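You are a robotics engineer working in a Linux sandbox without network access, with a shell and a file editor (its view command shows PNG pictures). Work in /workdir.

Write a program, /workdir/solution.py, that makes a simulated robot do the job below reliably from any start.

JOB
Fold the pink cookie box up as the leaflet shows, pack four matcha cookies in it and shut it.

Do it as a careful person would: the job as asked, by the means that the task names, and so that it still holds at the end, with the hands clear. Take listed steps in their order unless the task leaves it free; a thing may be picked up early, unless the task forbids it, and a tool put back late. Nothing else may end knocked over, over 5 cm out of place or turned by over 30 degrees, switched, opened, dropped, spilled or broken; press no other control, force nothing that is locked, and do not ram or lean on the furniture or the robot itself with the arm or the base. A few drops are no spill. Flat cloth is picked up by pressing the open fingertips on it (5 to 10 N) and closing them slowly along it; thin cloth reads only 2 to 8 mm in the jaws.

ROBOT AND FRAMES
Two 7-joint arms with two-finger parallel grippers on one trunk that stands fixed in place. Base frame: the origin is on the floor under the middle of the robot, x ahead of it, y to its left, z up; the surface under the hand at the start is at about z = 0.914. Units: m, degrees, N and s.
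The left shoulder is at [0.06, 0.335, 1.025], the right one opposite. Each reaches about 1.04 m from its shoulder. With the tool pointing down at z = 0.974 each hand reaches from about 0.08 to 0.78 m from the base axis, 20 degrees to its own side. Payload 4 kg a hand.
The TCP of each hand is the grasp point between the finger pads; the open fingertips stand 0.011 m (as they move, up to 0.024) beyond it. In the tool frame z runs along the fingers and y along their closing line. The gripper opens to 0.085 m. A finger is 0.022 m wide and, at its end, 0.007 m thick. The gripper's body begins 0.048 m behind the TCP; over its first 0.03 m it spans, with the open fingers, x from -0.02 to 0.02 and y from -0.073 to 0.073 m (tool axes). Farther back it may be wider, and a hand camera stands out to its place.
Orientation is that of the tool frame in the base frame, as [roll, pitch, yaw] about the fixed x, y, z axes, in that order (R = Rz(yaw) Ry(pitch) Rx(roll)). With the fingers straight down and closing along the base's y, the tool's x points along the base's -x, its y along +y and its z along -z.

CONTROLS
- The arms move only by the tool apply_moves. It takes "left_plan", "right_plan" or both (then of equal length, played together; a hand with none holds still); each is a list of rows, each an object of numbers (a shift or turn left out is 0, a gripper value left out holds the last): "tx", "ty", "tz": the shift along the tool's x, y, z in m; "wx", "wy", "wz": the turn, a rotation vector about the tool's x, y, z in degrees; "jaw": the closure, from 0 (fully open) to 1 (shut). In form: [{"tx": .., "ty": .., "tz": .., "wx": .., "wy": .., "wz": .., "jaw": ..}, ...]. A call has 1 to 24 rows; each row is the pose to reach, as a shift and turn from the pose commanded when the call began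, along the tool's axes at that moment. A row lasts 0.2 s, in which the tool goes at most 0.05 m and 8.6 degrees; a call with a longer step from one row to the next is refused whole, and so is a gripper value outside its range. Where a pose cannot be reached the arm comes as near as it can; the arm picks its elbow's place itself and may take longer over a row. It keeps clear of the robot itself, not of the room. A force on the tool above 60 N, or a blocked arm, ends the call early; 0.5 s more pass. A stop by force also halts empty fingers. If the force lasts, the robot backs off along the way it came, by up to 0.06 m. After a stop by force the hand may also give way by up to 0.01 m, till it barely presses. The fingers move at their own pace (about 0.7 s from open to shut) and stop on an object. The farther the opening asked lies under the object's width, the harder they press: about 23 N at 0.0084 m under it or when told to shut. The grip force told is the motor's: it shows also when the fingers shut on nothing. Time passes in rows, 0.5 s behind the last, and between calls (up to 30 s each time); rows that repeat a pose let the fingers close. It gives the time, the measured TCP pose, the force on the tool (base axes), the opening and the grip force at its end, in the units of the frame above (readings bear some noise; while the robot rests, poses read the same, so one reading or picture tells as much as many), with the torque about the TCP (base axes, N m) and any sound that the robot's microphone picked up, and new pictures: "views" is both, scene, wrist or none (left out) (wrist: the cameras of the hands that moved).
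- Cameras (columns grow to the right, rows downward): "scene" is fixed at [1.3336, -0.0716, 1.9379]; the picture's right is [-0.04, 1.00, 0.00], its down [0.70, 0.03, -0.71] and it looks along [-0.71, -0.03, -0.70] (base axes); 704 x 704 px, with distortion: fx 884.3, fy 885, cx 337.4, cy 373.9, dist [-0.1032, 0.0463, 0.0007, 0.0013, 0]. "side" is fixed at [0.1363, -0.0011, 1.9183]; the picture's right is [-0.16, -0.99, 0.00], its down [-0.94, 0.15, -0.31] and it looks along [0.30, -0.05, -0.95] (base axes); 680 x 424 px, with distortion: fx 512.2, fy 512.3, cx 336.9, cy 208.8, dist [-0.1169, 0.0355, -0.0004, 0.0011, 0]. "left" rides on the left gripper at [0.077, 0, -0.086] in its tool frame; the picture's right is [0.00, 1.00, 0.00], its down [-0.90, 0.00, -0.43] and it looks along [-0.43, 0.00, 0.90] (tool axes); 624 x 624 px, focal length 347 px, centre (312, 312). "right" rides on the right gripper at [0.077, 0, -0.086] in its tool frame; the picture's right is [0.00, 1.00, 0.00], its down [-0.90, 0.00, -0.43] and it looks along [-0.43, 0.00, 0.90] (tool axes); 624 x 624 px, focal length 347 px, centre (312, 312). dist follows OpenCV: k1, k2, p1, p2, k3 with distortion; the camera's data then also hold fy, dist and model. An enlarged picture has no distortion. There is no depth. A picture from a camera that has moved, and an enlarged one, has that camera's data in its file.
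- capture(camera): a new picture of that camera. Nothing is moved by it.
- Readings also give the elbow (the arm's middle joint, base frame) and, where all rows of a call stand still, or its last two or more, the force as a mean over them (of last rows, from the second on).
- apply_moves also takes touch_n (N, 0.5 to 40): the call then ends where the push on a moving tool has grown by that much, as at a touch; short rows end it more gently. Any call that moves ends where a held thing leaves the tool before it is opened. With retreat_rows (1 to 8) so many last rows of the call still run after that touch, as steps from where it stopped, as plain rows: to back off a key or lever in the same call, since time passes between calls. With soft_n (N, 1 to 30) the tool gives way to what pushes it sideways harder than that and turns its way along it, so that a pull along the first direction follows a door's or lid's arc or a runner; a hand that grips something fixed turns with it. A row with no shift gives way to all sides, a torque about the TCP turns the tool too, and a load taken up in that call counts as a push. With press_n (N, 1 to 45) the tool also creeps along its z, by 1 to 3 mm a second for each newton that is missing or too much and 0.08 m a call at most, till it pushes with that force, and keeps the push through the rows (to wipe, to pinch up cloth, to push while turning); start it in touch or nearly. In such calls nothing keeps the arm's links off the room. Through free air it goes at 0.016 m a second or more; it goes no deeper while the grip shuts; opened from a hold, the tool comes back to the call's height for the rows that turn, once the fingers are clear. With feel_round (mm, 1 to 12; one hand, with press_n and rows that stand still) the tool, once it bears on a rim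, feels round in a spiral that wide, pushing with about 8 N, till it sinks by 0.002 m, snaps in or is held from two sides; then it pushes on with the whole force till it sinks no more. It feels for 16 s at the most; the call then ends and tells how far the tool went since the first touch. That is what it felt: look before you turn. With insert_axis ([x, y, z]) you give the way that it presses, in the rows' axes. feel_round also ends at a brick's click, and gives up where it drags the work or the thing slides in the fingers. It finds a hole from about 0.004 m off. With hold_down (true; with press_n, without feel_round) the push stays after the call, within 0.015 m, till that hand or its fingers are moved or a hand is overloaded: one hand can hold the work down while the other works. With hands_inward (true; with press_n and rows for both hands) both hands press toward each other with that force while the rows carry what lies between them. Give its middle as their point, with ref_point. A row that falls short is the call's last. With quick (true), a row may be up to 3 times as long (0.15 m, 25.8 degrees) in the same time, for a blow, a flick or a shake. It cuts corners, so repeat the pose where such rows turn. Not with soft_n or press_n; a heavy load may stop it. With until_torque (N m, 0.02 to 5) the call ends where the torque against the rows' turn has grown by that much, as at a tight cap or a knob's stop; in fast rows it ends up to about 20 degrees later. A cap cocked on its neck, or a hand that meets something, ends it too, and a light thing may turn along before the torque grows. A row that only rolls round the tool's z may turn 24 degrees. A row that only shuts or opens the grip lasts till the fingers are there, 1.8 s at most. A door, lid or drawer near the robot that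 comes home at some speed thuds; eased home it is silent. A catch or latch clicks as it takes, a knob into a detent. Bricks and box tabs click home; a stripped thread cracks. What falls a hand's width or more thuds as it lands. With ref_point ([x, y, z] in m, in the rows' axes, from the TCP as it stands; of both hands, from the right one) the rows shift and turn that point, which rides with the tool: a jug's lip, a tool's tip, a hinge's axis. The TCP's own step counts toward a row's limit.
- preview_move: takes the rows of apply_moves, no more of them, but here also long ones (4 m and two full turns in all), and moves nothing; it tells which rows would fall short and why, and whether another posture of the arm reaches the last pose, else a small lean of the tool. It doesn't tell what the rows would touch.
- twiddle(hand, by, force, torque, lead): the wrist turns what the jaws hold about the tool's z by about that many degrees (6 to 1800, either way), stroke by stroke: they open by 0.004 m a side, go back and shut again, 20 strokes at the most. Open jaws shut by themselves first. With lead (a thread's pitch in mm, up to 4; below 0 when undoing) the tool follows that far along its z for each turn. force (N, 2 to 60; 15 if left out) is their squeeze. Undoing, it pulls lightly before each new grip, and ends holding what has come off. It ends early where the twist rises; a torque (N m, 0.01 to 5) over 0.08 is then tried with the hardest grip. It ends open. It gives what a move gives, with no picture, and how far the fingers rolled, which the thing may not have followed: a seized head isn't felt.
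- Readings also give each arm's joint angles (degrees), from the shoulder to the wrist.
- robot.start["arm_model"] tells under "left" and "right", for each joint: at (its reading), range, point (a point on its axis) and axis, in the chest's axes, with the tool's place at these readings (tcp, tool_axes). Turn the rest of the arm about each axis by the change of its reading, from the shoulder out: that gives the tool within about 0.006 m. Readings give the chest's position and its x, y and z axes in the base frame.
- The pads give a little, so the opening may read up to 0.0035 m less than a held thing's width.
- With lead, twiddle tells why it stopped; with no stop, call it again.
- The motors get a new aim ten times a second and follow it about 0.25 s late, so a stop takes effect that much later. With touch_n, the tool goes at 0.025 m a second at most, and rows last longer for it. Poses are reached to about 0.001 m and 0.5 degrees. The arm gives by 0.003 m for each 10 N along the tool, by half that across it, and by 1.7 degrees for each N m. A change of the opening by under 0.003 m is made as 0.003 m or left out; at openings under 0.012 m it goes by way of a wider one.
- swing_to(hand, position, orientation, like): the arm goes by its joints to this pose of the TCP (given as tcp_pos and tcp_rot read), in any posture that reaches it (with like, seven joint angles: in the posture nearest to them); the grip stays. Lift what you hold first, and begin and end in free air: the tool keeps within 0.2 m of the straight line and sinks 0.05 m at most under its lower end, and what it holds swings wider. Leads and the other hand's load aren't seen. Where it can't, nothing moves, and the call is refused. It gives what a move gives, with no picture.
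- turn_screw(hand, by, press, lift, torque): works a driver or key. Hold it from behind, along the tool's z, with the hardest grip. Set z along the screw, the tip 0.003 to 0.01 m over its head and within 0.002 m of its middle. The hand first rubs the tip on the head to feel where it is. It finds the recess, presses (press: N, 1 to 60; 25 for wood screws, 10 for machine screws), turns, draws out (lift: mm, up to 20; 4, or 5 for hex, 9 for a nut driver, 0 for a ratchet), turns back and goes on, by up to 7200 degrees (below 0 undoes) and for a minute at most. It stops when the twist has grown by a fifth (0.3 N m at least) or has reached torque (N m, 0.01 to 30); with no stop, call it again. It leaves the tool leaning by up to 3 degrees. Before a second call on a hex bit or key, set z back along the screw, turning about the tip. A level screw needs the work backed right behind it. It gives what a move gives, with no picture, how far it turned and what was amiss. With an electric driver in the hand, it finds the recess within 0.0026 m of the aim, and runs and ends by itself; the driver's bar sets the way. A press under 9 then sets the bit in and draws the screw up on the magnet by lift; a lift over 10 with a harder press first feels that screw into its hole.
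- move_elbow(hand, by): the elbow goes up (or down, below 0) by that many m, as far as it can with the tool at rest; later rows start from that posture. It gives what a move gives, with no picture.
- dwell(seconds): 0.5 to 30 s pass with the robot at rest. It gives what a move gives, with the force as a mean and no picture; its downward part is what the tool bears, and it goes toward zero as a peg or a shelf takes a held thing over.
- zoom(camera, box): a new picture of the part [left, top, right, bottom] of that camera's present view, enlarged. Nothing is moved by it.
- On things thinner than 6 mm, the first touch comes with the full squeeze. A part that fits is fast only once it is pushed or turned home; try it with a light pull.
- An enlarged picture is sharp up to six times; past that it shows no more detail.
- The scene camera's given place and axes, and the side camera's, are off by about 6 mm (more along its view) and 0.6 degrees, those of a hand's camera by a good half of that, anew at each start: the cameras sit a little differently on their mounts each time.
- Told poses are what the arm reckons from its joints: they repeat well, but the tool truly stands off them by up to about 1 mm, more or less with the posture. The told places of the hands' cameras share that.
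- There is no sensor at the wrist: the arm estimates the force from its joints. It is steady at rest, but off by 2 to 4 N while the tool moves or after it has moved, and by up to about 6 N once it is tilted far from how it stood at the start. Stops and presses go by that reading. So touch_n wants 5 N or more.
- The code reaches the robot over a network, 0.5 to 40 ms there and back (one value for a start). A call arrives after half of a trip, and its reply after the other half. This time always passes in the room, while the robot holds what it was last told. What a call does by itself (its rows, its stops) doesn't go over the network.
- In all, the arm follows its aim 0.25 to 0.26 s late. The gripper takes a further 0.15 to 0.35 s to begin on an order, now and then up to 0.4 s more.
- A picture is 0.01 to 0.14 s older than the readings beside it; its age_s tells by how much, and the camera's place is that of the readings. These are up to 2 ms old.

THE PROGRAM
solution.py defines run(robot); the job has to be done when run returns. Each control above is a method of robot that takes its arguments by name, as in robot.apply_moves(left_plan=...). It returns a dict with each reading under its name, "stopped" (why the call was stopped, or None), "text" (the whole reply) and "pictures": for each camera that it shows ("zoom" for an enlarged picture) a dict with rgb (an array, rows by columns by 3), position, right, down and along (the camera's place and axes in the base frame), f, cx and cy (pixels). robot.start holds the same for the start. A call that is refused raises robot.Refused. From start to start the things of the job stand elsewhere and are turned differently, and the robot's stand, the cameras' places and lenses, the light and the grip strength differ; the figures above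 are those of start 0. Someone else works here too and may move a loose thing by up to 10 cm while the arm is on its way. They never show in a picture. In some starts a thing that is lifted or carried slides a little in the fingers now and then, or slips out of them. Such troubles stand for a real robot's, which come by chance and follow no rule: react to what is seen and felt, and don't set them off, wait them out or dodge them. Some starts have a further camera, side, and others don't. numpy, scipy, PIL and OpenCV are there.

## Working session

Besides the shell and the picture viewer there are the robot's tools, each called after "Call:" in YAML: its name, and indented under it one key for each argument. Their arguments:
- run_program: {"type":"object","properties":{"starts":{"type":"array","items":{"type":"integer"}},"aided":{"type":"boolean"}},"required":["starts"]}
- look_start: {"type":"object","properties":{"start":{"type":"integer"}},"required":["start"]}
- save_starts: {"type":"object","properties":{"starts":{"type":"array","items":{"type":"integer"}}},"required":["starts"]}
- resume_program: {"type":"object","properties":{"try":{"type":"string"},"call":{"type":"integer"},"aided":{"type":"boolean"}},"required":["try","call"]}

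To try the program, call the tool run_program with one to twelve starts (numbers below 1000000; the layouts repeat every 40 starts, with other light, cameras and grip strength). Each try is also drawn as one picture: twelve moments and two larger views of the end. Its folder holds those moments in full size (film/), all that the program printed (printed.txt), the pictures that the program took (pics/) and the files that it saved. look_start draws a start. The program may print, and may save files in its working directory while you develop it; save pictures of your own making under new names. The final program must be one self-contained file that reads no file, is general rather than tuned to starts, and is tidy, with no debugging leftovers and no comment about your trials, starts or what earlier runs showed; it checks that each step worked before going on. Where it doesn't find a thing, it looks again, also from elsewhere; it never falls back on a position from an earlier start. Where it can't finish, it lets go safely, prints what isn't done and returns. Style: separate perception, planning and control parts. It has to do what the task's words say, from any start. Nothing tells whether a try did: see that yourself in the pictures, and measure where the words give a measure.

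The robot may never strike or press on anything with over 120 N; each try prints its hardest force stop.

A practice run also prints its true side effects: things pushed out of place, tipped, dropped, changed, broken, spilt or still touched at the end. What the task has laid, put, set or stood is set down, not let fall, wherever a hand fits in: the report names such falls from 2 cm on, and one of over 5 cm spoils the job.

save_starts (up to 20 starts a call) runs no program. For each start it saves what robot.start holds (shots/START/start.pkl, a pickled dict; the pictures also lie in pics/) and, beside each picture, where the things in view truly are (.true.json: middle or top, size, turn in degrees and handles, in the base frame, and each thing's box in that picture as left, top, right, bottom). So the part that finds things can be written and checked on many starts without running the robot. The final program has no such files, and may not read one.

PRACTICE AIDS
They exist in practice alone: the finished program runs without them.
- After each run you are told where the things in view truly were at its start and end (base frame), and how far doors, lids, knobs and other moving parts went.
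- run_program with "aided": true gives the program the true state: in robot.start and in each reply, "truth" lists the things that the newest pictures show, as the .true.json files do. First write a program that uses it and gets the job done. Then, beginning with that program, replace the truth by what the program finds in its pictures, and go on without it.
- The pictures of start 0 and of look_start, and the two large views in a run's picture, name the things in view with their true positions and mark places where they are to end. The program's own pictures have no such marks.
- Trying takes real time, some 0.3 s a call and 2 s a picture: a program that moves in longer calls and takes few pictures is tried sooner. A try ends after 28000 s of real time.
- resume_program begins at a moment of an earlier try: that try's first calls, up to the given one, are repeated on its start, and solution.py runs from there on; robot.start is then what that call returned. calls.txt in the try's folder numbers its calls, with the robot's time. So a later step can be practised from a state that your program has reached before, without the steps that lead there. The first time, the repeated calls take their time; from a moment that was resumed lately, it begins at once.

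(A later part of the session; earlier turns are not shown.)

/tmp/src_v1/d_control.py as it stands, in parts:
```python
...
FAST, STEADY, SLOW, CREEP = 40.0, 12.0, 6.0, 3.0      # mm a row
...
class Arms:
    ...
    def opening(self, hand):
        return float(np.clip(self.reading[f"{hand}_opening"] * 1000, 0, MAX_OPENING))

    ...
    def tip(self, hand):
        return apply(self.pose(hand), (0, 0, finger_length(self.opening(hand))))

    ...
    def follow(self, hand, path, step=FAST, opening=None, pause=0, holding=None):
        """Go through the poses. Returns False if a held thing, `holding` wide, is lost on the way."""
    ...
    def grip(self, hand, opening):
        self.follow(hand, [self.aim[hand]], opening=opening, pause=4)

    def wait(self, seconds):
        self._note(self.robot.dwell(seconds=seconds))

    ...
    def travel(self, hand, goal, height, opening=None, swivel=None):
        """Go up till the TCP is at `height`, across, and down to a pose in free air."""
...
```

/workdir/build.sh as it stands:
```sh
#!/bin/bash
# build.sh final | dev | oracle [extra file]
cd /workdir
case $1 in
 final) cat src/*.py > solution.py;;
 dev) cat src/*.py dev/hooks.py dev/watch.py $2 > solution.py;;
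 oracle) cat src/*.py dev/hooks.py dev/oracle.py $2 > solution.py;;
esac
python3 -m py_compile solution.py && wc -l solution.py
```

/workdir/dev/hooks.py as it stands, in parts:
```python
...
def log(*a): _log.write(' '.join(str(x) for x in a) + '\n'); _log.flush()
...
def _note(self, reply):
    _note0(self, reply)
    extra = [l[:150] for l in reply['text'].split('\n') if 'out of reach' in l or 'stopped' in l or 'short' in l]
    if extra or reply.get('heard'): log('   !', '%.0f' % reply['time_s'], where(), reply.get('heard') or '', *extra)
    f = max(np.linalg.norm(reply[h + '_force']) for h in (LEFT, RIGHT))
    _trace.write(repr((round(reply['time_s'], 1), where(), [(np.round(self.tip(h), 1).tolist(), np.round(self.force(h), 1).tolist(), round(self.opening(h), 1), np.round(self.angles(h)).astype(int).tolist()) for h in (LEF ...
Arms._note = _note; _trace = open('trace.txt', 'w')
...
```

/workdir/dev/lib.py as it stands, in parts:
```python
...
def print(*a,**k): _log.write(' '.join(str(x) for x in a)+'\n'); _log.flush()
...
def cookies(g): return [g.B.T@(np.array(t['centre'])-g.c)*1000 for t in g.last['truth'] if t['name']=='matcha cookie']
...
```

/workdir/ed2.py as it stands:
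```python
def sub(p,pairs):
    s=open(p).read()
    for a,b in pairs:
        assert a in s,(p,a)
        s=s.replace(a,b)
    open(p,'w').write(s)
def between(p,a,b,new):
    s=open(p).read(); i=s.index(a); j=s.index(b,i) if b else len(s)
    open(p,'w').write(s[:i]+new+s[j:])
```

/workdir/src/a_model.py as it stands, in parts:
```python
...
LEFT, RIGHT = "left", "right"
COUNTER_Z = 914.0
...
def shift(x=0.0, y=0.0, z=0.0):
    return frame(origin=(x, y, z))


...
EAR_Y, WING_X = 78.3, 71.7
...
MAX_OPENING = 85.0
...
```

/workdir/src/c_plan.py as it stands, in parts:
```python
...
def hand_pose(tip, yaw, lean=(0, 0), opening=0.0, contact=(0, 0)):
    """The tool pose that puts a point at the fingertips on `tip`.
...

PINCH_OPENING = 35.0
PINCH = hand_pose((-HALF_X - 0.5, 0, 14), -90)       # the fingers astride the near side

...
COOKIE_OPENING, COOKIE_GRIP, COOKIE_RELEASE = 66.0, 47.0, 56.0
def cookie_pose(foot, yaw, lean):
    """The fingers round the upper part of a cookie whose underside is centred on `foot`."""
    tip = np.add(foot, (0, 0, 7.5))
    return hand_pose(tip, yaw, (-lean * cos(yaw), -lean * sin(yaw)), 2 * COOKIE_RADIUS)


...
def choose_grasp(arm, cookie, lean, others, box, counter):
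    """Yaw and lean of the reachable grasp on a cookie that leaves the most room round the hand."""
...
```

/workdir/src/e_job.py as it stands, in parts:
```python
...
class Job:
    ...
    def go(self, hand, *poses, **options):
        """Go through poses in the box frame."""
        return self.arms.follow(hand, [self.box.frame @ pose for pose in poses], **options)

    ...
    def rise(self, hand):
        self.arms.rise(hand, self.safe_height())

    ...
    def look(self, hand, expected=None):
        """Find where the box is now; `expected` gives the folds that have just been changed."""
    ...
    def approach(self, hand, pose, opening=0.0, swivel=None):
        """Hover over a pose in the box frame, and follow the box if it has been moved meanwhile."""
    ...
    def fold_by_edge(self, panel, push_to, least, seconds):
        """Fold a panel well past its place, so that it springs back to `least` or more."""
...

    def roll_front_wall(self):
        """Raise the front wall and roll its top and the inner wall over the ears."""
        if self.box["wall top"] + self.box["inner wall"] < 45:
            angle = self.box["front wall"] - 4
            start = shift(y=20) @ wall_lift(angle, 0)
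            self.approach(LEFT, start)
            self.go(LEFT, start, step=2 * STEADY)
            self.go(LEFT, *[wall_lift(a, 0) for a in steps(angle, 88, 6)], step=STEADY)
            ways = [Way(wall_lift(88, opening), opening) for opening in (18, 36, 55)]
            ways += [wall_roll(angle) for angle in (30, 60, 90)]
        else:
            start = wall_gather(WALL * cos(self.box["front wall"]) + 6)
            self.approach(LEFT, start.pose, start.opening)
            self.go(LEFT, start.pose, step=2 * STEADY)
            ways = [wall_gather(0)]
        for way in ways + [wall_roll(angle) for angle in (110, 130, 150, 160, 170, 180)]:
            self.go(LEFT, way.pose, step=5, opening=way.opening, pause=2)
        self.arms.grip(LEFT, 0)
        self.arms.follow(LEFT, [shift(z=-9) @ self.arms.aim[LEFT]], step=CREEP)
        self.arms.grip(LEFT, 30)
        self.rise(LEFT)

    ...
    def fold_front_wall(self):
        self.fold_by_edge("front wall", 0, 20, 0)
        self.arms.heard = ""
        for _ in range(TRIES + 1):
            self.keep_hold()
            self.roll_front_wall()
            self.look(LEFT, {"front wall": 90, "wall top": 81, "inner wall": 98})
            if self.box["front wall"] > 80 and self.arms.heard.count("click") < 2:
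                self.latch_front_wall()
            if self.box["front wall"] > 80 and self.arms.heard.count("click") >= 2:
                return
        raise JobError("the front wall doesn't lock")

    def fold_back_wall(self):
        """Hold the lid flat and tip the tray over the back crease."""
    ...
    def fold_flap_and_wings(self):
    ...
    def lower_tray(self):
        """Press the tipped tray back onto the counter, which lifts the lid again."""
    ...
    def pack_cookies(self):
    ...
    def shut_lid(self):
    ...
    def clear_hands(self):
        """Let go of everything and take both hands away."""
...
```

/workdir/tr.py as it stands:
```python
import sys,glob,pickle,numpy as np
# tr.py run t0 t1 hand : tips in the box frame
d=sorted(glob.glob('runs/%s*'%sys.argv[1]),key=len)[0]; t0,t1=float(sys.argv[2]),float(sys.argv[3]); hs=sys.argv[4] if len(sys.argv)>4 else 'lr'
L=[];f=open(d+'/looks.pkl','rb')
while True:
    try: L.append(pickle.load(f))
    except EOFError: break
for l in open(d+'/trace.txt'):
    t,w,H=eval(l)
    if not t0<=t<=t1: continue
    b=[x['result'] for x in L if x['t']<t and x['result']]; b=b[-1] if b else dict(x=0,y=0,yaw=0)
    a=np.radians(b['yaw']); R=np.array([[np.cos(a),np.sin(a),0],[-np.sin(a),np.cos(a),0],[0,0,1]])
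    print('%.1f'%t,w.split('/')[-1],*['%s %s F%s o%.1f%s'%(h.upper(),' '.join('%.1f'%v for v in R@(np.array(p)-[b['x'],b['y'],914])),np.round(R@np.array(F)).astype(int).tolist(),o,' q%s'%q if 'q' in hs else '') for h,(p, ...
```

```bash
cd /workdir && python3 - <<'E'
from ed2 import *
sub('src/c_plan.py',[('''PINCH_OPENING = 35.0
''','''def on_front_ears(height):
    """The wide open fingers, one over each front ear."""
    return hand_pose((0, EAR_Y, height), 270, opening=MAX_OPENING)


PINCH_OPENING = 35.0
''')])
sub('src/e_job.py',[('''    def roll_front_wall(self):''','''    def level_ears(self):
        """Press the front ears down, which stands the sides upright; else the wall's top rides on them."""
        self.approach(LEFT, on_front_ears(66), MAX_OPENING)
        self.go(LEFT, on_front_ears(66), step=2 * STEADY)
        self.go(LEFT, on_front_ears(46), step=SLOW)
        self.arms.wait(4)
        self.rise(LEFT)
        self.look(LEFT, {"near side": 88, "far side": 88})

    def roll_front_wall(self):'''),
('''        self.arms.follow(LEFT, [shift(z=-9) @ self.arms.aim[LEFT]], step=CREEP)
''',''),
('''        self.fold_by_edge("front wall", 0, 20, 0)
''','''        self.level_ears()
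        self.fold_by_edge("front wall", 0, 20, 0)
''')])
E
python3 resume.py 045_start9 288 r oracle "(0,-40,20)" <<'E'
job.fold_front_wall(); job.fold_back_wall(); job.fold_flap_and_wings(); job.lower_tray(); job.pack_cookies(); job.shut_lid(); job.clear_hands()
E
```

```text
1404 solution.py
045_start9 149 ['149', '287.9', 's', 'capture']
```

Call:
resume_program:
  try: "045_start9"
  call: 149
  aided: true

```text
start 9: the program ran to its end; ended at 701 s after 257 calls; force stops 0; side effects: none; picture: runs/046_start9/film.png
truly, at the start (base frame, m): pink cookie box middle [0.465, -0.21, 0.915], turned 170.0 degrees; matcha cookie middle [0.564, 0.045, 0.923], turned 114.0 degrees; pink cookie box inside top [0.464, -0.212, 0.917], turned 170.0 degrees; matcha cookie middle [0.306, 0.033, 0.923], turned -62.0 degrees; matcha cookie middle [0.476, 0.022, 0.923], turned 50.0 degrees; matcha cookie middle [0.398, 0.042, 0.923], turned -9.0 degrees; pink cookie box right front ear middle [0.382, -0.087, 0.915], turned to -0.0 degrees (shut 90.0, open 0.0); pink cookie box inner wall middle [0.492, -0.049, 0.915], turned to 0.0 degrees (shut 90.0, open 0.0); pink cookie box right back ear middle [0.347, -0.298, 0.915], turned to 0.0 degrees (shut 90.0, open 0.0); pink cookie box right side middle [0.364, -0.193, 0.915], turned to -0.0 degrees (shut 90.0, open 0.0); pink cookie box wall top middle [0.487, -0.077, 0.915], turned to -0.0 degrees (shut 90.0, open 0.0); pink cookie box back wall middle [0.447, -0.315, 0.915], turned to -0.0 degrees (shut 90.0, open 0.0); pink cookie box front wall middle [0.482, -0.105, 0.915], turned to -0.0 degrees (shut 90.0, open 0.0); pink cookie box right lid wing middle [0.339, -0.404, 0.915], turned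 to 0.0 degrees (shut 90.0, open 0.0); pink cookie box lid middle [0.43, -0.416, 0.915], turned to 0.0 degrees (shut 90.0, open 0.0); pink cookie box left back ear middle [0.547, -0.332, 0.915], turned to 0.0 degrees (shut 90.0, open 0.0)
truly, at the end (base frame, m): pink cookie box middle [0.401, -0.132, 0.915], turned -180.0 degrees; matcha cookie middle [0.566, 0.046, 0.923], turned 115.0 degrees; pink cookie box inside top [0.401, -0.134, 0.917], turned -180.0 degrees; matcha cookie middle [0.306, 0.033, 0.923], turned -62.0 degrees; matcha cookie middle [0.476, 0.022, 0.923], turned 50.0 degrees; matcha cookie middle [0.398, 0.042, 0.923], turned -9.0 degrees; pink cookie box lid flap middle [0.403, -0.364, 1.066], turned to 65.7 degrees (shut 90.0, open 0.0); pink cookie box right lid wing middle [0.333, -0.301, 1.014], turned to 97.6 degrees (shut 90.0, open 0.0); pink cookie box lid middle [0.403, -0.311, 0.997], turned to -0.2 degrees (shut 90.0, open 0.0); pink cookie box left lid wing middle [0.472, -0.301, 1.014], turned to 96.3 degrees (shut 90.0, open 0.0); white rose middle [0.669, 0.349, 0.93], turned -99.0 degrees; pink cookie box left front ear middle [0.448, -0.053, 0.941], turned to 89.6 degrees (shut 90.0, open 0.0); pink cookie box wall top middle [0.401, -0.054, 0.965], turned to 91.1 degrees (shut 90.0, open 0.0); white rose middle [0.652, 0.386, 0.93], turned -103.0 degrees; white rose middle [0.715, 0.35, 0.93], turned -92.0 degrees; pink cookie box front wall middle [0.401, -0.05, 0.941], turned to 89.4 degrees (shut 90.0, open 0.0)
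truly, parts that move: pink cookie box right front ear turns from 90 (shut) to 0 (open) degrees: -0 at the start, -27.3 to 150 on the way, 89.6 at the end; pink cookie box inner wall turns from 90 (shut) to 0 (open) degrees: 0 at the start, 0 to 109.7 on the way, 88.1 at the end; pink cookie box right back ear turns from 90 (shut) to 0 (open) degrees: 0 at the start, -27.2 to 156 on the way, 89.5 at the end; pink cookie box right side turns from 90 (shut) to 0 (open) degrees: -0 at the start, -0 to 145.9 on the way, 89.5 at the end; pink cookie box wall top turns from 90 (shut) to 0 (open) degrees: -0 at the start, -0 to 98.1 on the way, 91.1 at the end; pink cookie box back wall turns from 90 (shut) to 0 (open) degrees: -0 at the start, -0.3 to 90.5 on the way, 40.1 at the end; pink cookie box front wall turns from 90 (shut) to 0 (open) degrees: -0 at the start, -0 to 90.6 on the way, 89.4 at the end; pink cookie box right lid wing turns from 90 (shut) to 0 (open) degrees: 0 at the start, 0 to 166.8 on the way, 97.6 at the end
```

```bash
cd /workdir && cat runs/046_start9/log.txt; cat runs/046_start9/printed.txt | tail -20
```

```text
293 level_ears/approach (401.6 -217.6 -1.1) 
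301 fold_front_wall/level_ears (402.0 -217.6 -0.9) ns=88 fs=88
302 fold_by_edge/approach (402.4 -217.6 -1.1) 
319 fold_front_wall/fold_by_edge (402.4 -217.8 -0.9) fw=37 wt=9
325 roll_front_wall/approach (402.4 -217.8 -0.9) 
354 fold_front_wall (402.8 -217.6 -0.9) nfe=90 fw=90 wt=77 ffe=90 iw=102
   ! 358 fold_front_wall/latch_front_wall click, click
373 pinch/approach (402.4 -217.8 -0.9) wt=92 iw=88
385 fold_back_wall/put_in_place (399.8 -130.0 0.0) 
393 hold/approach (399.7 -130.2 0.2) 
402 fold_back_wall/approach (400.0 -130.1 0.0) 
426 fold_back_wall (400.1 -130.4 0.2) bw=40
435 hold/approach (400.2 -130.4 0.1) 
445 fold_by_edge/approach (400.3 -130.4 0.1) 
458 fold_flap_and_wings/fold_by_edge (400.7 -130.4 0.1) flap=26
475 fold_flap_and_wings/fold_by_edge (400.6 -130.5 0.1) flap=66
478 fold_by_edge/approach (400.6 -130.5 0.1) 
491 fold_flap_and_wings/fold_by_edge (401.1 -132.7 0.8) nwg=23
511 fold_flap_and_wings/fold_by_edge (401.1 -132.7 0.8) nwg=98
513 fold_by_edge/approach (401.1 -132.7 0.8) 
526 fold_flap_and_wings/fold_by_edge (401.6 -133.5 0.5) fwg=27
545 fold_flap_and_wings/fold_by_edge (402.1 -134.3 0.4) fwg=96
560 lower_tray/approach (401.5 -133.2 0.4) 
570 lower_tray (401.4 -132.2 0.4) bw=40
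cookies pack_cookies/look_for_cookies [[164, 176, 0], [-94, 166, 0], [76, 154, 0], [-2, 174, 0]]
cookies pick_cookie/look_for_cookies [[164, 176, 0], [-94, 166, 0], [76, 154, 0], [-2, 174, 0]]
   ! 585 pack_cookies/pick_cookie  stopped in row 5 (left hand): the held thing left the tool; the commanded pose is now the measured one
cookies pack_cookies/look_for_cookies [[164, 177, 0], [-94, 166, 0], [76, 154, 0], [-2, 174, 0]]
cookies pick_cookie/look_for_cookies [[164, 177, 0], [-94, 166, 0], [76, 154, 0], [-2, 174, 0]]
cookies pack_cookies/look_for_cookies [[164, 177, 0], [-94, 166, 0], [76, 154, 0], [-2, 174, 0]]
cookies pick_cookie/look_for_cookies [[164, 177, 0], [-94, 166, 0], [76, 154, 0], [-2, 174, 0]]
cookies pack_cookies/look_for_cookies [[164, 177, 0], [-94, 166, 0], [76, 154, 0], [-2, 174, 0]]
cookies pick_cookie/look_for_cookies [[164, 177, 0], [-94, 166, 0], [76, 154, 0], [-2, 174, 0]]
cookies pack_cookies/look_for_cookies [[165, 177, 0], [-94, 166, 0], [76, 154, 0], [-2, 174, 0]]
cookies pick_cookie/look_for_cookies [[165, 177, 0], [-94, 166, 0], [76, 154, 0], [-2, 174, 0]]
cookies pack_cookies/look_for_cookies [[165, 177, 0], [-94, 166, 0], [76, 154, 0], [-2, 174, 0]]
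cookies pick_cookie/look_for_cookies [[165, 177, 0], [-94, 166, 0], [76, 154, 0], [-2, 174, 0]]
cookies pack_cookies/look_for_cookies [[165, 177, 0], [-94, 166, 0], [76, 154, 0], [-2, 174, 0]]
cookies pick_cookie/look_for_cookies [[165, 177, 0], [-94, 166, 0], [76, 154, 0], [-2, 174, 0]]
cookies pack_cookies/look_for_cookies [[166, 177, 0], [-94, 166, 0], [76, 154, 0], [-2, 174, 0]]
cookies pick_cookie/look_for_cookies [[166, 177, 0], [-94, 166, 0], [76, 154, 0], [-2, 174, 0]]
cookies pack_cookies/look_for_cookies [[166, 177, 0], [-94, 166, 0], [76, 154, 0], [-2, 174, 0]]
cookies pick_cookie/look_for_cookies [[166, 177, 0], [-94, 166, 0], [76, 154, 0], [-2, 174, 0]]
cookies pack_cookies/look_for_cookies [[166, 177, 0], [-94, 166, 0], [76, 154, 0], [-2, 174, 0]]
cookies pick_cookie/look_for_cookies [[166, 177, 0], [-94, 166, 0], [76, 154, 0], [-2, 174, 0]]
cookies pack_cookies/look_for_cookies [[166, 177, 0], [-94, 166, 0], [76, 154, 0], [-2, 174, 0]]
cookies pick_cookie/look_for_cookies [[166, 177, 0], [-94, 166, 0], [76, 154, 0], [-2, 174, 0]]
cookies pack_cookies/look_for_cookies [[166, 177, 0], [-94, 166, 0], [76, 154, 0], [-2, 174, 0]]
cookies pick_cookie/look_for_cookies [[166, 177, 0], [-94, 166, 0], [76, 154, 0], [-2, 174, 0]]
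cookies pack_cookies/look_for_cookies [[166, 177, 0], [-94, 166, 0], [76, 154, 0], [-2, 174, 0]]
JobError a cookie is missing from the box
```

View /workdir/runs/046_start9/film.png

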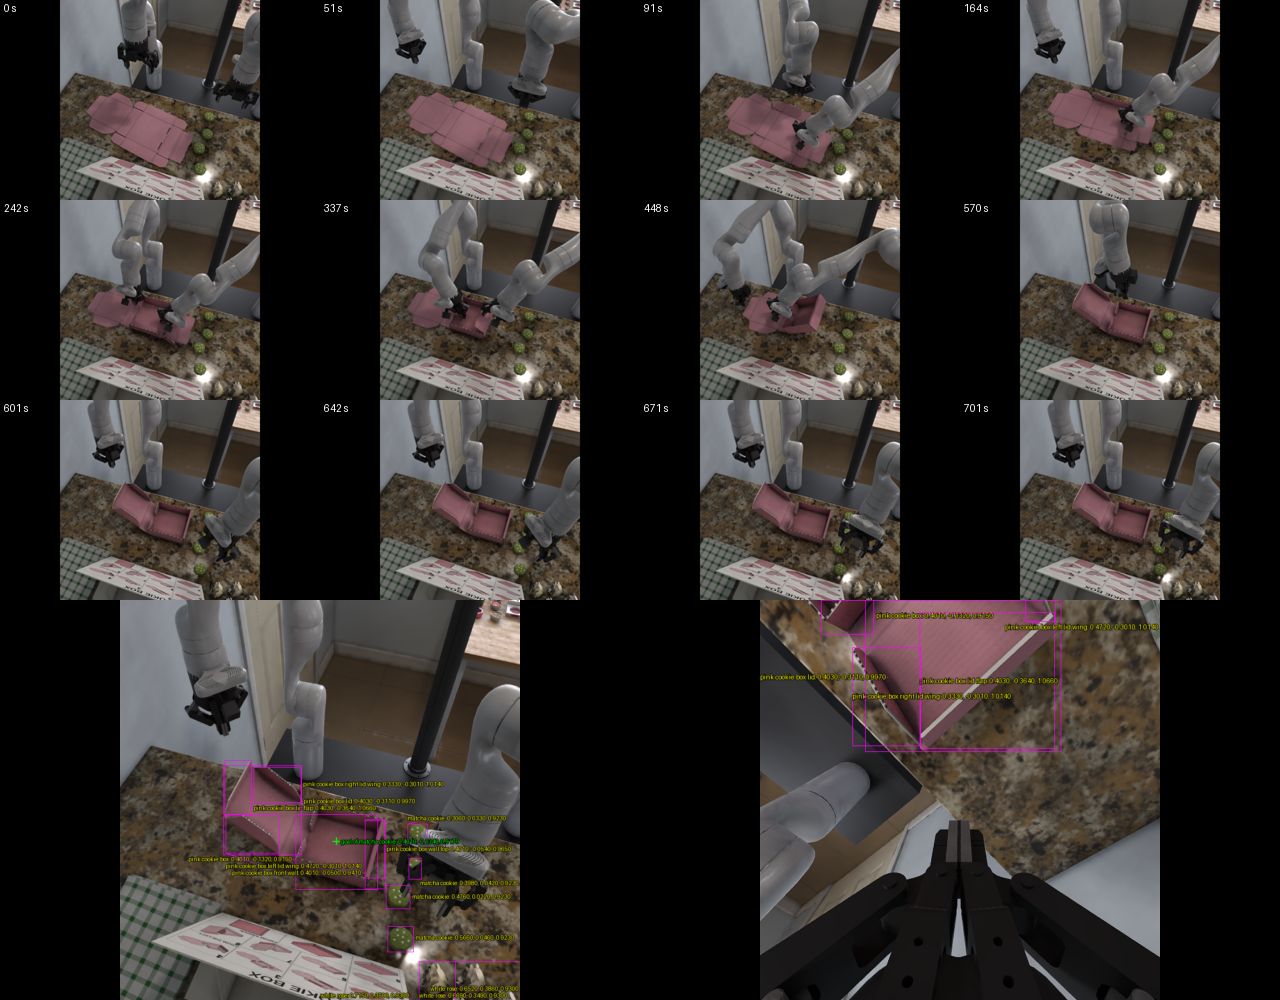

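```bash
cd /workdir && python3 tr.py 046_start9 570 612 l; python3 tr.py 046_start9 402 475 lr;  python3 tr.py 046_start9 545 572 r; grep -h -B1 -A6 "pick_cookie" runs/036_start15/trace.txt | head -0; python3 tr.py 036_start15 0 2000 l | grep -A3 pick_cookie | head -24
```

```text
570.6 park L -66.2 562.7 149.1 F[0, 0, -2] o0.0
575.2 park L -66.2 562.7 149.1 F[0, 0, -1] o0.0
576.2 pick_cookie L -66.5 562.8 200.6 F[-1, 0, 0] o0.0
580.1 pick_cookie L 163.8 176.9 66.6 F[1, 0, -1] o66.3
581.6 pick_cookie L 163.7 177.3 66.6 F[0, 0, -1] o66.3
583.4 pick_cookie L 163.8 176.7 10.8 F[1, 2, 0] o66.3
585.4 pick_cookie L 164.1 176.4 8.9 F[1, 1, 0] o56.1
586.1 pick_cookie L 164.1 176.2 7.4 F[1, 1, 0] o47.2
588.0 pack_cookies L 163.9 176.4 9.1 F[1, 2, 0] o56.4
590.3 rise L 163.9 175.7 203.5 F[-1, -1, 0] o56.4
593.1 pick_cookie L 163.2 177.3 66.0 F[1, -1, -1] o66.3
594.9 pick_cookie L 163.4 177.0 11.0 F[1, 0, -1] o66.3
596.8 pick_cookie L 163.9 176.5 7.0 F[1, 0, -1] o47.2
598.6 pack_cookies L 163.7 176.7 8.7 F[1, -1, -1] o56.4
600.9 rise L 163.4 177.5 203.8 F[1, -1, -1] o56.4
603.9 pick_cookie L 163.7 178.1 66.1 F[1, 1, 0] o66.3
605.7 pick_cookie L 163.2 177.2 10.9 F[1, -1, 0] o66.0
607.6 pick_cookie L 163.7 176.6 6.8 F[1, -1, 0] o47.2
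609.5 pack_cookies L 163.5 176.8 8.5 F[1, -1, 0] o56.4
611.7 rise L 163.0 177.3 203.1 F[1, -1, -1] o56.1
402.0 approach L -1.4 100.3 103.5 F[1, -1, -1] o0.0 R -0.5 -175.5 2.6 F[-7, 1, 35] o0.0
404.1 fold_back_wall L 0.0 98.5 26.7 F[1, -1, -1] o0.0 R -0.1 -175.7 2.6 F[-7, 1, 35] o0.0
405.8 fold_back_wall L 0.5 90.5 26.9 F[-3, 16, 4] o0.0 R -0.1 -175.6 2.7 F[-6, 0, 35] o0.0
411.1 fold_back_wall L 1.0 -54.3 165.1 F[0, 1, 5] o0.0 R -0.1 -175.7 2.7 F[-6, 0, 35] o0.0
412.8 fold_back_wall L 0.8 -104.9 167.1 F[0, 0, 1] o0.0 R 0.0 -175.7 2.7 F[-6, 0, 35] o0.0
421.3 fold_back_wall L 0.8 -105.0 167.2 F[1, -1, 1] o0.0 R 0.0 -175.7 2.7 F[-6, 0, 35] o0.0
425.0 fold_back_wall L 0.1 15.7 179.7 F[0, 1, 0] o0.0 R 0.1 -175.7 2.7 F[-6, 0, 35] o0.0
425.7 rise L 0.5 15.9 188.9 F[0, -1, -2] o0.0 R 0.1 -175.7 2.7 F[-6, -1, 35] o0.0
427.3 let_go L 1.1 15.8 188.2 F[0, -1, -2] o0.0 R -1.8 -174.6 17.1 F[-1, 1, -2] o0.0
428.6 rise L 1.1 15.7 188.2 F[1, -1, -2] o0.0 R -0.4 -173.2 163.1 F[-1, 0, -3] o0.0
429.3 park L 1.1 15.8 188.3 F[1, -1, -2] o0.0 R -0.4 -172.7 177.4 F[-2, -1, -2] o0.0
432.0 park L 1.1 15.8 188.2 F[2, 2, -1] o0.0 R -59.7 -279.9 230.1 F[0, 0, 0] o0.0
434.7 approach L 0.2 -185.1 177.2 F[0, 0, -1] o0.0 R -59.7 -280.0 229.8 F[0, 0, -1] o0.0
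438.0 hold L 0.7 -185.6 8.6 F[1, -1, 1] o0.0 R -59.5 -280.0 229.9 F[0, 0, -1] o0.0
440.3 hold L 0.9 -185.5 2.9 F[-6, 13, 34] o0.0 R -60.4 -279.1 230.5 F[1, 0, 0] o0.0
445.4 approach L 1.0 -185.8 3.0 F[-6, 13, 34] o0.0 R -0.1 -341.1 175.1 F[0, -1, -2] o0.0
446.3 fold_by_edge L 1.0 -185.9 3.0 F[-6, 13, 34] o0.0 R -0.5 -341.1 175.1 F[0, -2, -1] o0.0
448.4 fold_by_edge L 1.0 -185.9 3.0 F[-6, 13, 34] o0.0 R 0.4 -342.2 3.8 F[1, 0, -1] o0.0
450.1 pick_up_edge L 1.1 -185.9 2.9 F[-6, 13, 34] o0.0 R 1.6 -337.3 -0.3 F[2, -16, 0] o0.0
455.4 pick_up_edge L 1.2 -186.1 2.9 F[-6, 12, 34] o0.0 R 0.9 -319.7 33.6 F[0, -8, 6] o0.0
456.9 pick_up_edge L 1.2 -186.2 3.1 F[-6, 13, 34] o0.0 R -1.2 -336.8 24.1 F[0, -1, 0] o0.0
458.2 rise L 1.2 -186.2 3.1 F[-6, 12, 34] o0.0 R -0.9 -336.4 175.9 F[0, -1, -2] o0.0
459.2 fold_by_edge L 1.0 -186.3 3.2 F[-6, 12, 34] o0.0 R 0.2 -337.5 176.3 F[1, -1, -1] o0.0
461.3 fold_by_edge L 1.1 -186.3 3.2 F[-6, 12, 33] o0.0 R -0.7 -336.8 3.9 F[1, -2, 0] o0.0
464.6 push_over L 1.1 -186.4 3.2 F[-6, 12, 33] o0.0 R 0.1 -285.6 27.4 F[0, -6, -2] o0.0
470.1 push_over L 1.2 -186.6 3.1 F[-5, 11, 33] o0.0 R 0.2 -285.1 27.4 F[0, -5, -2] o0.0
473.9 push_over L 1.2 -186.7 3.1 F[-5, 11, 33] o0.0 R -0.6 -322.7 9.6 F[0, 0, -1] o0.0
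545.2 rise R 98.8 -243.4 174.7 F[0, -1, -1] o0.0
546.8 let_go R 99.6 -243.0 173.8 F[-1, -1, -1] o0.0
548.3 rise R 99.6 -243.0 173.9 F[0, -1, -1] o0.0
549.0 park R 99.7 -243.2 173.7 F[-1, -1, -1] o0.0
553.8 park R 99.6 -242.8 173.8 F[0, -2, -2] o0.0
555.8 park R 99.6 -242.9 173.8 F[0, -2, -2] o0.0
559.9 approach R 0.8 -59.2 173.9 F[0, 1, -1] o0.0
561.6 lower_tray R -0.7 -59.2 46.1 F[0, 0, -1] o0.0
566.9 lower_tray R -0.5 -29.5 8.3 F[0, -2, -1] o0.0
568.2 lower_tray R -0.1 -24.7 5.9 F[0, -2, 0] o0.0
569.9 rise R -0.0 -25.2 197.6 F[0, -1, -2] o0.0
570.6 park R -0.1 -26.2 201.1 F[1, -1, -2] o0.0
607.5 pick_cookie L 212.7 141.3 65.1 F[-1, 0, 0] o65.9
609.3 pick_cookie L 214.5 142.3 11.1 F[-1, 0, 0] o65.9
611.2 pick_cookie L 215.1 141.9 7.7 F[-1, 0, 0] o48.9
614.3 place_cookie L 27.8 -31.2 70.3 F[-1, 0, -1] o48.9
616.0 place_cookie L 28.4 -30.1 12.1 F[-2, 1, 0] o48.9
617.9 place_cookie L 28.2 -29.9 13.6 F[-2, 1, 0] o56.4
--
624.0 pick_cookie L 129.6 156.8 66.2 F[0, 0, -1] o66.4
625.7 pick_cookie L 130.7 156.9 10.8 F[-1, -1, 0] o66.4
627.6 pick_cookie L 130.3 156.4 7.4 F[-1, -1, 0] o48.9
630.7 place_cookie L -27.4 -30.8 71.2 F[-1, 0, -1] o48.9
632.5 place_cookie L -27.8 -30.9 13.0 F[0, -1, 1] o48.9
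634.4 place_cookie L -27.6 -30.7 14.6 F[-1, -1, 1] o56.4
--
639.6 pick_cookie L 91.5 239.9 65.6 F[-1, -1, 1] o66.4
641.3 pick_cookie L 90.5 240.3 11.2 F[-2, -2, 2] o66.4
643.2 pick_cookie L 91.2 240.2 7.7 F[-2, -2, 2] o49.1
646.3 place_cookie L 27.9 25.1 70.7 F[-2, -1, 1] o49.1
648.1 place_cookie L 27.8 25.7 12.7 F[-2, -1, 2] o49.1
649.8 place_cookie L 27.8 25.5 15.1 F[-1, -1, 1] o55.6
--
653.3 pick_cookie L 27.8 26.1 191.9 F[-2, -1, -1] o55.6
658.0 pick_cookie L 19.7 152.2 65.1 F[-1, -2, 0] o65.6
659.6 pick_cookie L 19.3 152.7 64.8 F[-2, -2, -1] o65.6
```

```bash
cd /workdir && python3 - <<'E'
import json,glob,numpy as np
for s in range(20):
    T=[]
    for f in glob.glob(f'shots/{s}/pics/*.true.json'): T+=json.load(open(f))['things']
    ck={tuple(np.round(t['centre'],3)):t for t in T if 'matcha' in t['name']}
    b=[t for t in T if t['name']=='pink cookie box'][0]
    print(s,[t['size'] for t in ck.values()],b['size'])
print(list(ck.values())[0])
E
python3 - <<'E'
import pickle
f=open('/workdir/runs/046_start9/pictures.pkl','rb')
n=0
while True:
    try:p=pickle.load(f)
    except EOFError:break
    n+=1
    r=p['reading']
    if 580<r['time_s']<600: print(p['serial'],p['name'],r['time_s'],r['left_opening'],r['left_grip_force'])
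E
grep -n "grip" runs/046_start9/calls.txt | head -3; tail -3 runs/046_start9/calls.txt
```

```text
0 [[0.05, 0.049, 0.018], [0.05, 0.049, 0.018], [0.05, 0.049, 0.018], [0.05, 0.049, 0.018]] [0.153, 0.163, 0.003]
1 [[0.05, 0.049, 0.018], [0.05, 0.049, 0.018], [0.05, 0.049, 0.018], [0.05, 0.049, 0.018]] [0.153, 0.163, 0.003]
2 [[0.05, 0.049, 0.018], [0.05, 0.049, 0.018], [0.05, 0.049, 0.018], [0.05, 0.049, 0.018]] [0.153, 0.163, 0.003]
3 [[0.05, 0.049, 0.018], [0.05, 0.049, 0.018], [0.05, 0.049, 0.018], [0.05, 0.049, 0.018]] [0.153, 0.163, 0.003]
4 [[0.05, 0.049, 0.018], [0.05, 0.049, 0.018], [0.05, 0.049, 0.018], [0.05, 0.049, 0.018]] [0.153, 0.163, 0.003]
5 [[0.05, 0.049, 0.018], [0.05, 0.049, 0.018], [0.05, 0.049, 0.018], [0.05, 0.049, 0.018]] [0.153, 0.163, 0.003]
6 [[0.05, 0.049, 0.018], [0.05, 0.049, 0.018], [0.05, 0.049, 0.018], [0.05, 0.049, 0.018]] [0.153, 0.163, 0.003]
7 [[0.05, 0.049, 0.018], [0.05, 0.049, 0.018], [0.05, 0.049, 0.018], [0.05, 0.049, 0.018]] [0.153, 0.163, 0.003]
8 [[0.05, 0.049, 0.018], [0.05, 0.049, 0.018], [0.05, 0.049, 0.018], [0.05, 0.049, 0.018]] [0.153, 0.163, 0.003]
9 [[0.05, 0.049, 0.018], [0.05, 0.049, 0.018], [0.05, 0.049, 0.018], [0.05, 0.049, 0.018]] [0.153, 0.163, 0.003]
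10 [[0.05, 0.049, 0.018], [0.05, 0.049, 0.018], [0.05, 0.049, 0.018], [0.05, 0.049, 0.018]] [0.153, 0.163, 0.003]
11 [[0.05, 0.049, 0.018], [0.05, 0.049, 0.018], [0.05, 0.049, 0.018], [0.05, 0.049, 0.018]] [0.153, 0.163, 0.003]
12 [[0.05, 0.049, 0.018], [0.05, 0.049, 0.018], [0.05, 0.049, 0.018], [0.05, 0.049, 0.018]] [0.153, 0.163, 0.003]
13 [[0.05, 0.049, 0.018], [0.05, 0.049, 0.018], [0.05, 0.049, 0.018], [0.05, 0.049, 0.018]] [0.153, 0.163, 0.003]
14 [[0.05, 0.049, 0.018], [0.05, 0.049, 0.018], [0.05, 0.049, 0.018], [0.05, 0.049, 0.018]] [0.153, 0.163, 0.003]
15 [[0.05, 0.049, 0.018], [0.05, 0.049, 0.018], [0.05, 0.049, 0.018], [0.05, 0.049, 0.018]] [0.153, 0.163, 0.003]
16 [[0.05, 0.049, 0.018], [0.05, 0.049, 0.018], [0.05, 0.049, 0.018], [0.05, 0.049, 0.018]] [0.153, 0.163, 0.003]
17 [[0.05, 0.049, 0.018], [0.05, 0.049, 0.018], [0.05, 0.049, 0.018], [0.05, 0.049, 0.018]] [0.153, 0.163, 0.003]
18 [[0.05, 0.049, 0.018], [0.05, 0.049, 0.018], [0.05, 0.049, 0.018], [0.05, 0.049, 0.018]] [0.153, 0.163, 0.003]
19 [[0.05, 0.049, 0.018], [0.05, 0.049, 0.018], [0.05, 0.049, 0.018], [0.05, 0.049, 0.018]] [0.153, 0.163, 0.003]
{'name': 'matcha cookie', 'centre': [0.483, 0.047, 0.923], 'size': [0.05, 0.049, 0.018], 'yaw': -42.0, 'tilt': 0, 'foot_top_z': [0.914, 0.932], 'box': [154, 275, 213, 329]}
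37 left 581.6 0.0663 0.0
38 left 590.3 0.0564 0.0
39 scene 590.3 0.0564 0.0
40 left 593.1 0.0663 0.1
404 700.6 s apply_moves
405 700.6 s capture
406 700.7 s capture
```

```bash
cd /workdir && python3 - <<'E'
from ed2 import *
sub('dev/hooks.py',[("round(self.opening(h), 1), np.round","round(self.opening(h), 1) + 1j * round(reply[h + '_grip_force'], 1), np.round")])
sub('tr.py',[("F%s o%.1f%s'","F%s o%.1f g%.1f%s'"),(".tolist(),o,'",".tolist(),o.real,o.imag,'")])
E
python3 resume.py 046_start9 575.3 - oracle <<'E'
A = job.arms
def show(tag): log(tag, A.opening(LEFT), A.reading['left_grip_force'], np.round(A.tip(LEFT), 1), A.reading['stopped'])
for c in e.cookies[:2]:
    for yaw, lean in ((180, 0), (135, -11), (225, -11), (160, -27)):
        g = cookie_pose(c, yaw, lean)
        A.travel(LEFT, shift(z=55) @ g, COUNTER_Z + 80, COOKIE_OPENING)
        A.follow(LEFT, [g], step=STEADY)
        for o in (47, 45):
            A.grip(LEFT, o); show((yaw, lean, o)); A.wait(1); show('   ')
            if A.reading['left_grip_force'] > 4: break
            A.grip(LEFT, 56)
        A.grip(LEFT, 60); A.rise(LEFT, COUNTER_Z + 80)
log([choose_grasp(A.models[LEFT], c, -11, [o for o in e.cookies if o is not c], job.box, e.counter) for c in e.cookies])
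A.rise(LEFT, COUNTER_Z + 200)
job.shut_lid(); job.clear_hands()
E
```

```text
1418 solution.py
046_start9 307 ['307', '575.2', 's', 'capture']
```

Call:
resume_program:
  try: "046_start9"
  call: 307
  aided: true

```text
start 9: the program ran to its end; ended at 767 s after 106 calls; force stops 0; side effects: none; picture: runs/047_start9/film.png
truly, at the start (base frame, m): pink cookie box middle [0.465, -0.21, 0.915], turned 170.0 degrees; matcha cookie middle [0.564, 0.045, 0.923], turned 114.0 degrees; pink cookie box inside top [0.464, -0.212, 0.917], turned 170.0 degrees; matcha cookie middle [0.306, 0.033, 0.923], turned -62.0 degrees; matcha cookie middle [0.476, 0.022, 0.923], turned 50.0 degrees; matcha cookie middle [0.398, 0.042, 0.923], turned -9.0 degrees; pink cookie box right front ear middle [0.382, -0.087, 0.915], turned to -0.0 degrees (shut 90.0, open 0.0); pink cookie box inner wall middle [0.492, -0.049, 0.915], turned to 0.0 degrees (shut 90.0, open 0.0); pink cookie box right back ear middle [0.347, -0.298, 0.915], turned to 0.0 degrees (shut 90.0, open 0.0); pink cookie box right side middle [0.364, -0.193, 0.915], turned to -0.0 degrees (shut 90.0, open 0.0); pink cookie box wall top middle [0.487, -0.077, 0.915], turned to -0.0 degrees (shut 90.0, open 0.0); pink cookie box back wall middle [0.447, -0.315, 0.915], turned to -0.0 degrees (shut 90.0, open 0.0); pink cookie box front wall middle [0.482, -0.105, 0.915], turned to -0.0 degrees (shut 90.0, open 0.0); pink cookie box right lid wing middle [0.339, -0.404, 0.915], turned to 0.0 degrees (shut 90.0, open 0.0); pink cookie box lid middle [0.43, -0.416, 0.915], turned to 0.0 degrees (shut 90.0, open 0.0); pink cookie box left back ear middle [0.547, -0.332, 0.915], turned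 to 0.0 degrees (shut 90.0, open 0.0)
truly, at the end (base frame, m): pink cookie box middle [0.401, -0.128, 0.915], turned -179.0 degrees; matcha cookie middle [0.564, 0.045, 0.923], turned 113.0 degrees; matcha cookie middle [0.305, 0.033, 0.923], turned -62.0 degrees; matcha cookie middle [0.476, 0.022, 0.923], turned 50.0 degrees; matcha cookie middle [0.398, 0.042, 0.923], turned -9.0 degrees; pink cookie box right back ear middle [0.353, -0.207, 0.941], turned to 89.4 degrees (shut 90.0, open 0.0); pink cookie box back wall middle [0.402, -0.21, 0.941], turned to 87.6 degrees (shut 90.0, open 0.0); pink cookie box left back ear middle [0.451, -0.206, 0.941], turned to 89.4 degrees (shut 90.0, open 0.0); pink cookie box lid middle [0.401, -0.135, 0.964], turned to 93.5 degrees (shut 90.0, open 0.0); pink cookie box right lid wing middle [0.331, -0.133, 0.945], turned to 97.0 degrees (shut 90.0, open 0.0); pink cookie box right side middle [0.324, -0.128, 0.941], turned to 89.5 degrees (shut 90.0, open 0.0); white rose middle [0.676, 0.422, 0.942], turned -143.0 degrees; pink cookie box left lid wing middle [0.471, -0.131, 0.945], turned to 95.9 degrees (shut 90.0, open 0.0); white rose middle [0.652, 0.386, 0.93], turned -103.0 degrees; pink cookie box left side middle [0.478, -0.127, 0.941], turned to 89.5 degrees (shut 90.0, open 0.0); pink cookie box wall top middle [0.4, -0.049, 0.965], turned to 91.0 degrees (shut 90.0, open 0.0)
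truly, parts that move: pink cookie box right front ear turns from 90 (shut) to 0 (open) degrees: -0 at the start, -0 to 90.9 on the way, 89.6 at the end; pink cookie box inner wall turns from 90 (shut) to 0 (open) degrees: 0 at the start, 0 to 109.7 on the way, 88.2 at the end; pink cookie box right back ear turns from 90 (shut) to 0 (open) degrees: 0 at the start, 0 to 90.8 on the way, 89.4 at the end; pink cookie box right side turns from 90 (shut) to 0 (open) degrees: -0 at the start, -0 to 90 on the way, 89.5 at the end; pink cookie box wall top turns from 90 (shut) to 0 (open) degrees: -0 at the start, -0 to 98.1 on the way, 91 at the end; pink cookie box back wall turns from 90 (shut) to 0 (open) degrees: -0 at the start, -0.3 to 90.5 on the way, 87.6 at the end; pink cookie box front wall turns from 90 (shut) to 0 (open) degrees: -0 at the start, -0 to 90.6 on the way, 89.4 at the end; pink cookie box right lid wing turns from 90 (shut) to 0 (open) degrees: 0 at the start, 0 to 166.8 on the way, 97 at the end
```

```bash
cd /workdir && cat runs/047_start9/log.txt; python3 tr.py 047_start9 660 770 lr
```

```text
(180, 0, 47) 49.2 8.0 [563.9  44.8 921.8] None
    49.2 8.1 [563.9  44.8 921.8] None
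(135, -11, 47) 48.5 6.6 [564.   45.7 920.8] None
    48.5 6.2 [564.   45.7 920.8] None
(225, -11, 47) 49.2 6.6 [564.3  44.7 922.1] None
    49.2 6.7 [564.3  44.8 922.1] None
(160, -27, 47) 48.800000000000004 4.9 [564.8  44.7 921.6] None
    48.800000000000004 5.3 [564.8  44.6 921.6] None
(180, 0, 47) 49.2 8.3 [306.4  33.5 921.9] None
    49.2 8.4 [306.4  33.4 921.8] None
(135, -11, 47) 48.5 1.8 [305.5  32.6 921.1] None
    48.5 3.1 [305.5  32.6 921.1] None
(135, -11, 45) 47.9 8.7 [305.5  32.6 921.2] None
    47.9 8.2 [305.5  32.6 921.2] None
(225, -11, 47) 48.800000000000004 5.9 [305.7  32.9 921.4] None
    48.800000000000004 5.8 [305.7  32.9 921.4] None
(160, -27, 47) 49.2 8.6 [306.   33.  921.8] None
    49.2 8.4 [306.   33.  921.8] None
[(135, np.int64(-11)), (165, np.int64(-11)), (135, np.int64(-11)), (165, np.int64(-11))]
678 stop_box/approach (401.3 -132.3 0.3) 
688 bend_lid/approach (401.4 -132.4 0.3) 
715 shut_lid/take_over_lid (401.6 -131.6 0.3) bw=88 lid=70
735 shut_lid/tuck_lid (401.3 -127.7 0.5) bw=87 lid=88 flap=91
760 shut_lid (401.2 -127.6 0.6) bw=88 lid=94 flap=86
662.5  L -95.3 166.5 65.9 F[2, -1, -1] o66.3 g0.1 R -63.7 -279.6 230.3 F[-1, 0, -3] o0.0 g31.5
664.0  L -95.9 166.5 10.1 F[1, -1, -1] o66.3 g0.1 R -63.7 -279.7 230.3 F[-1, -1, -3] o0.0 g31.8
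666.3  L -94.3 165.8 7.8 F[2, 0, 1] o49.2 g8.6 R -63.7 -279.7 230.3 F[-1, -1, -3] o0.0 g31.7
667.8  L -94.3 165.8 7.8 F[2, 0, 1] o49.2 g8.4 R -63.7 -279.7 230.3 F[-1, -1, -3] o0.0 g32.4
669.5  L -95.2 166.2 8.8 F[1, 0, -1] o60.4 g0.0 R -63.6 -279.7 230.3 F[-1, -1, -3] o0.0 g31.6
670.4  L -96.1 166.2 63.2 F[0, -1, -1] o60.4 g0.1 R -63.6 -279.7 230.3 F[-1, -1, -3] o0.0 g32.5
671.9  L -96.0 167.2 183.2 F[0, -2, -2] o60.4 g0.1 R -63.6 -279.6 230.3 F[-1, -1, -3] o0.0 g32.3
672.6 approach L -96.3 166.8 207.4 F[0, 0, -2] o60.4 g0.0 R -63.6 -279.7 230.3 F[-1, -1, -3] o0.0 g32.3
676.1 approach L -0.3 102.3 212.4 F[0, -1, -1] o70.3 g0.0 R -63.7 -279.7 230.4 F[0, -1, -2] o0.0 g32.4
678.0 approach L -0.2 102.6 212.1 F[0, -2, -1] o70.3 g0.1 R -63.6 -279.6 230.3 F[0, -1, -3] o0.0 g31.9
680.1 stop_box L -0.6 102.5 24.6 F[0, -2, -2] o70.3 g0.0 R -63.2 -279.6 230.3 F[0, -1, -3] o0.0 g32.1
681.0 stop_box L 0.2 91.9 25.0 F[1, -2, -1] o70.3 g0.1 R -63.2 -279.5 230.3 F[-1, -1, -3] o0.0 g32.5
685.9 approach L 0.1 92.1 25.2 F[-1, -1, 0] o70.3 g0.0 R 0.6 -276.4 202.3 F[1, 1, -3] o0.0 g32.6
687.9 approach L -0.1 91.8 25.3 F[0, 0, 0] o70.3 g0.0 R 0.9 -276.4 201.8 F[1, 1, -3] o0.0 g31.5
689.3 bend_lid L -0.2 92.0 25.3 F[0, 0, 0] o70.3 g0.1 R -1.0 -276.1 111.9 F[1, -1, -2] o0.0 g31.9
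694.6 bend_lid L -0.2 92.1 25.4 F[0, 0, 0] o70.3 g0.0 R -0.6 -99.8 184.6 F[1, -1, 0] o0.0 g29.7
699.1 bend_lid L -0.2 92.2 25.4 F[1, 1, 0] o70.3 g0.1 R -0.2 -9.3 69.4 F[-1, -3, 0] o0.0 g29.8
707.6 bend_lid L -0.2 92.1 25.4 F[1, 0, 0] o70.3 g0.2 R -0.1 -9.3 69.4 F[-2, -3, 0] o0.0 g29.9
708.9 bend_lid L -0.2 92.0 25.4 F[1, 0, 0] o70.3 g0.0 R 0.4 -13.7 80.9 F[-1, -3, -2] o0.0 g30.2
710.6 bend_lid L -0.6 151.9 135.8 F[0, -1, -1] o70.3 g0.0 R -0.0 -13.3 80.8 F[-1, -3, -2] o0.0 g29.6
711.3 take_over_lid L -0.4 152.5 151.4 F[0, -3, -2] o70.3 g0.1 R -0.0 -13.3 80.9 F[-1, -3, -1] o0.0 g29.9
715.4 take_over_lid L 0.2 58.7 147.8 F[1, -1, -1] o70.3 g0.1 R 0.1 -13.3 80.9 F[-1, -3, -2] o0.0 g29.6
717.3 take_over_lid L 0.1 72.1 95.6 F[1, -1, -1] o70.3 g0.2 R -0.3 -13.9 80.6 F[-1, -3, -2] o0.0 g31.6
718.4 take_over_lid L -0.1 71.7 95.5 F[1, 0, 0] o70.3 g0.1 R -0.0 -39.9 102.3 F[0, -1, -1] o0.0 g31.9
720.5 take_over_lid L -0.1 71.7 95.6 F[1, -1, 0] o70.3 g0.2 R 0.1 -118.8 27.4 F[1, -1, -2] o70.9 g0.0
722.0 take_over_lid L -0.1 71.7 95.5 F[1, -1, -1] o70.3 g0.1 R 0.2 -93.9 27.8 F[2, -1, -2] o70.9 g0.1
723.9 tuck_lid L -0.2 57.6 100.5 F[2, 0, 0] o42.2 g0.6 R 0.1 -93.7 27.9 F[2, -1, -2] o70.9 g0.1
725.2 tuck_lid L -0.1 54.6 97.6 F[1, -1, 1] o36.3 g0.1 R 0.2 -93.7 27.9 F[1, 0, -2] o70.9 g0.2
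726.5 tuck_lid L 0.1 51.3 92.8 F[0, 3, -1] o29.7 g0.5 R 0.1 -94.1 28.0 F[1, -2, -2] o70.9 g0.7
728.0 tuck_lid L -0.6 54.1 81.1 F[0, 1, 0] o29.7 g0.5 R 0.0 -94.0 28.0 F[1, -2, -2] o70.9 g0.6
730.3 tuck_lid L 0.0 55.9 69.1 F[1, 1, -1] o30.0 g1.1 R 0.1 -94.2 28.0 F[1, -2, -3] o70.9 g0.5
731.6 tuck_lid L -0.4 58.9 63.8 F[0, -2, 1] o29.7 g0.0 R 0.1 -93.6 27.9 F[1, 0, -3] o70.9 g0.0
732.9 tuck_lid L -0.8 68.6 60.7 F[0, -1, -1] o50.5 g0.1 R 0.1 -93.7 27.9 F[1, 0, -2] o70.9 g0.1
734.4 tuck_lid L -0.9 69.1 91.3 F[3, -3, 0] o50.5 g0.1 R 0.1 -93.7 27.9 F[0, 0, -3] o70.9 g0.1
735.3 rise L -0.6 69.6 143.3 F[0, -1, -1] o50.5 g0.0 R 0.2 -93.7 27.9 F[1, 0, -2] o70.9 g0.0
736.9 press_lid L -1.2 49.5 85.0 F[1, 1, -1] o0.0 g32.5 R 0.1 -97.6 27.9 F[1, 0, -2] o70.9 g0.1
738.6 press_lid L -0.8 49.0 51.0 F[0, -1, 1] o0.0 g31.6 R 0.1 -97.6 27.9 F[1, 0, -2] o70.9 g0.1
747.1 press_lid L -0.7 49.0 51.3 F[0, -1, 0] o0.0 g31.7 R 0.1 -97.6 27.9 F[1, 0, -2] o70.9 g0.0
748.6 press_lid L -0.8 49.1 101.9 F[1, 0, 0] o0.0 g32.0 R 0.1 -97.6 27.9 F[1, 0, -2] o70.9 g0.1
750.0 shut_lid L -0.9 49.0 101.6 F[1, 0, 0] o0.0 g32.1 R -0.2 -138.6 28.4 F[0, 0, -3] o70.9 g0.0
751.0 park L -0.9 48.9 101.6 F[1, -1, 0] o0.0 g32.3 R -0.4 -138.8 111.8 F[-1, 0, -1] o70.9 g0.1
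756.0 park L -0.9 49.0 101.6 F[2, 0, 1] o0.0 g32.3 R -64.0 -279.6 230.5 F[1, -2, -2] o0.0 g30.4
759.5 shut_lid L -0.9 49.0 101.6 F[2, 0, 1] o0.0 g32.2 R -64.0 -279.5 230.3 F[0, -2, -2] o0.0 g30.1
763.0 park L -66.8 558.0 148.9 F[2, 0, 0] o0.0 g32.4 R -64.4 -279.5 230.3 F[0, -1, -2] o0.0 g30.9
765.7 park L -67.2 557.9 148.3 F[1, -1, 0] o0.0 g32.2 R -64.4 -279.6 230.3 F[0, -1, -2] o0.0 g30.7
766.6 park L -67.2 558.0 148.3 F[1, -1, 0] o0.0 g31.8 R -63.5 -279.0 230.2 F[0, -1, -1] o0.0 g30.7
```

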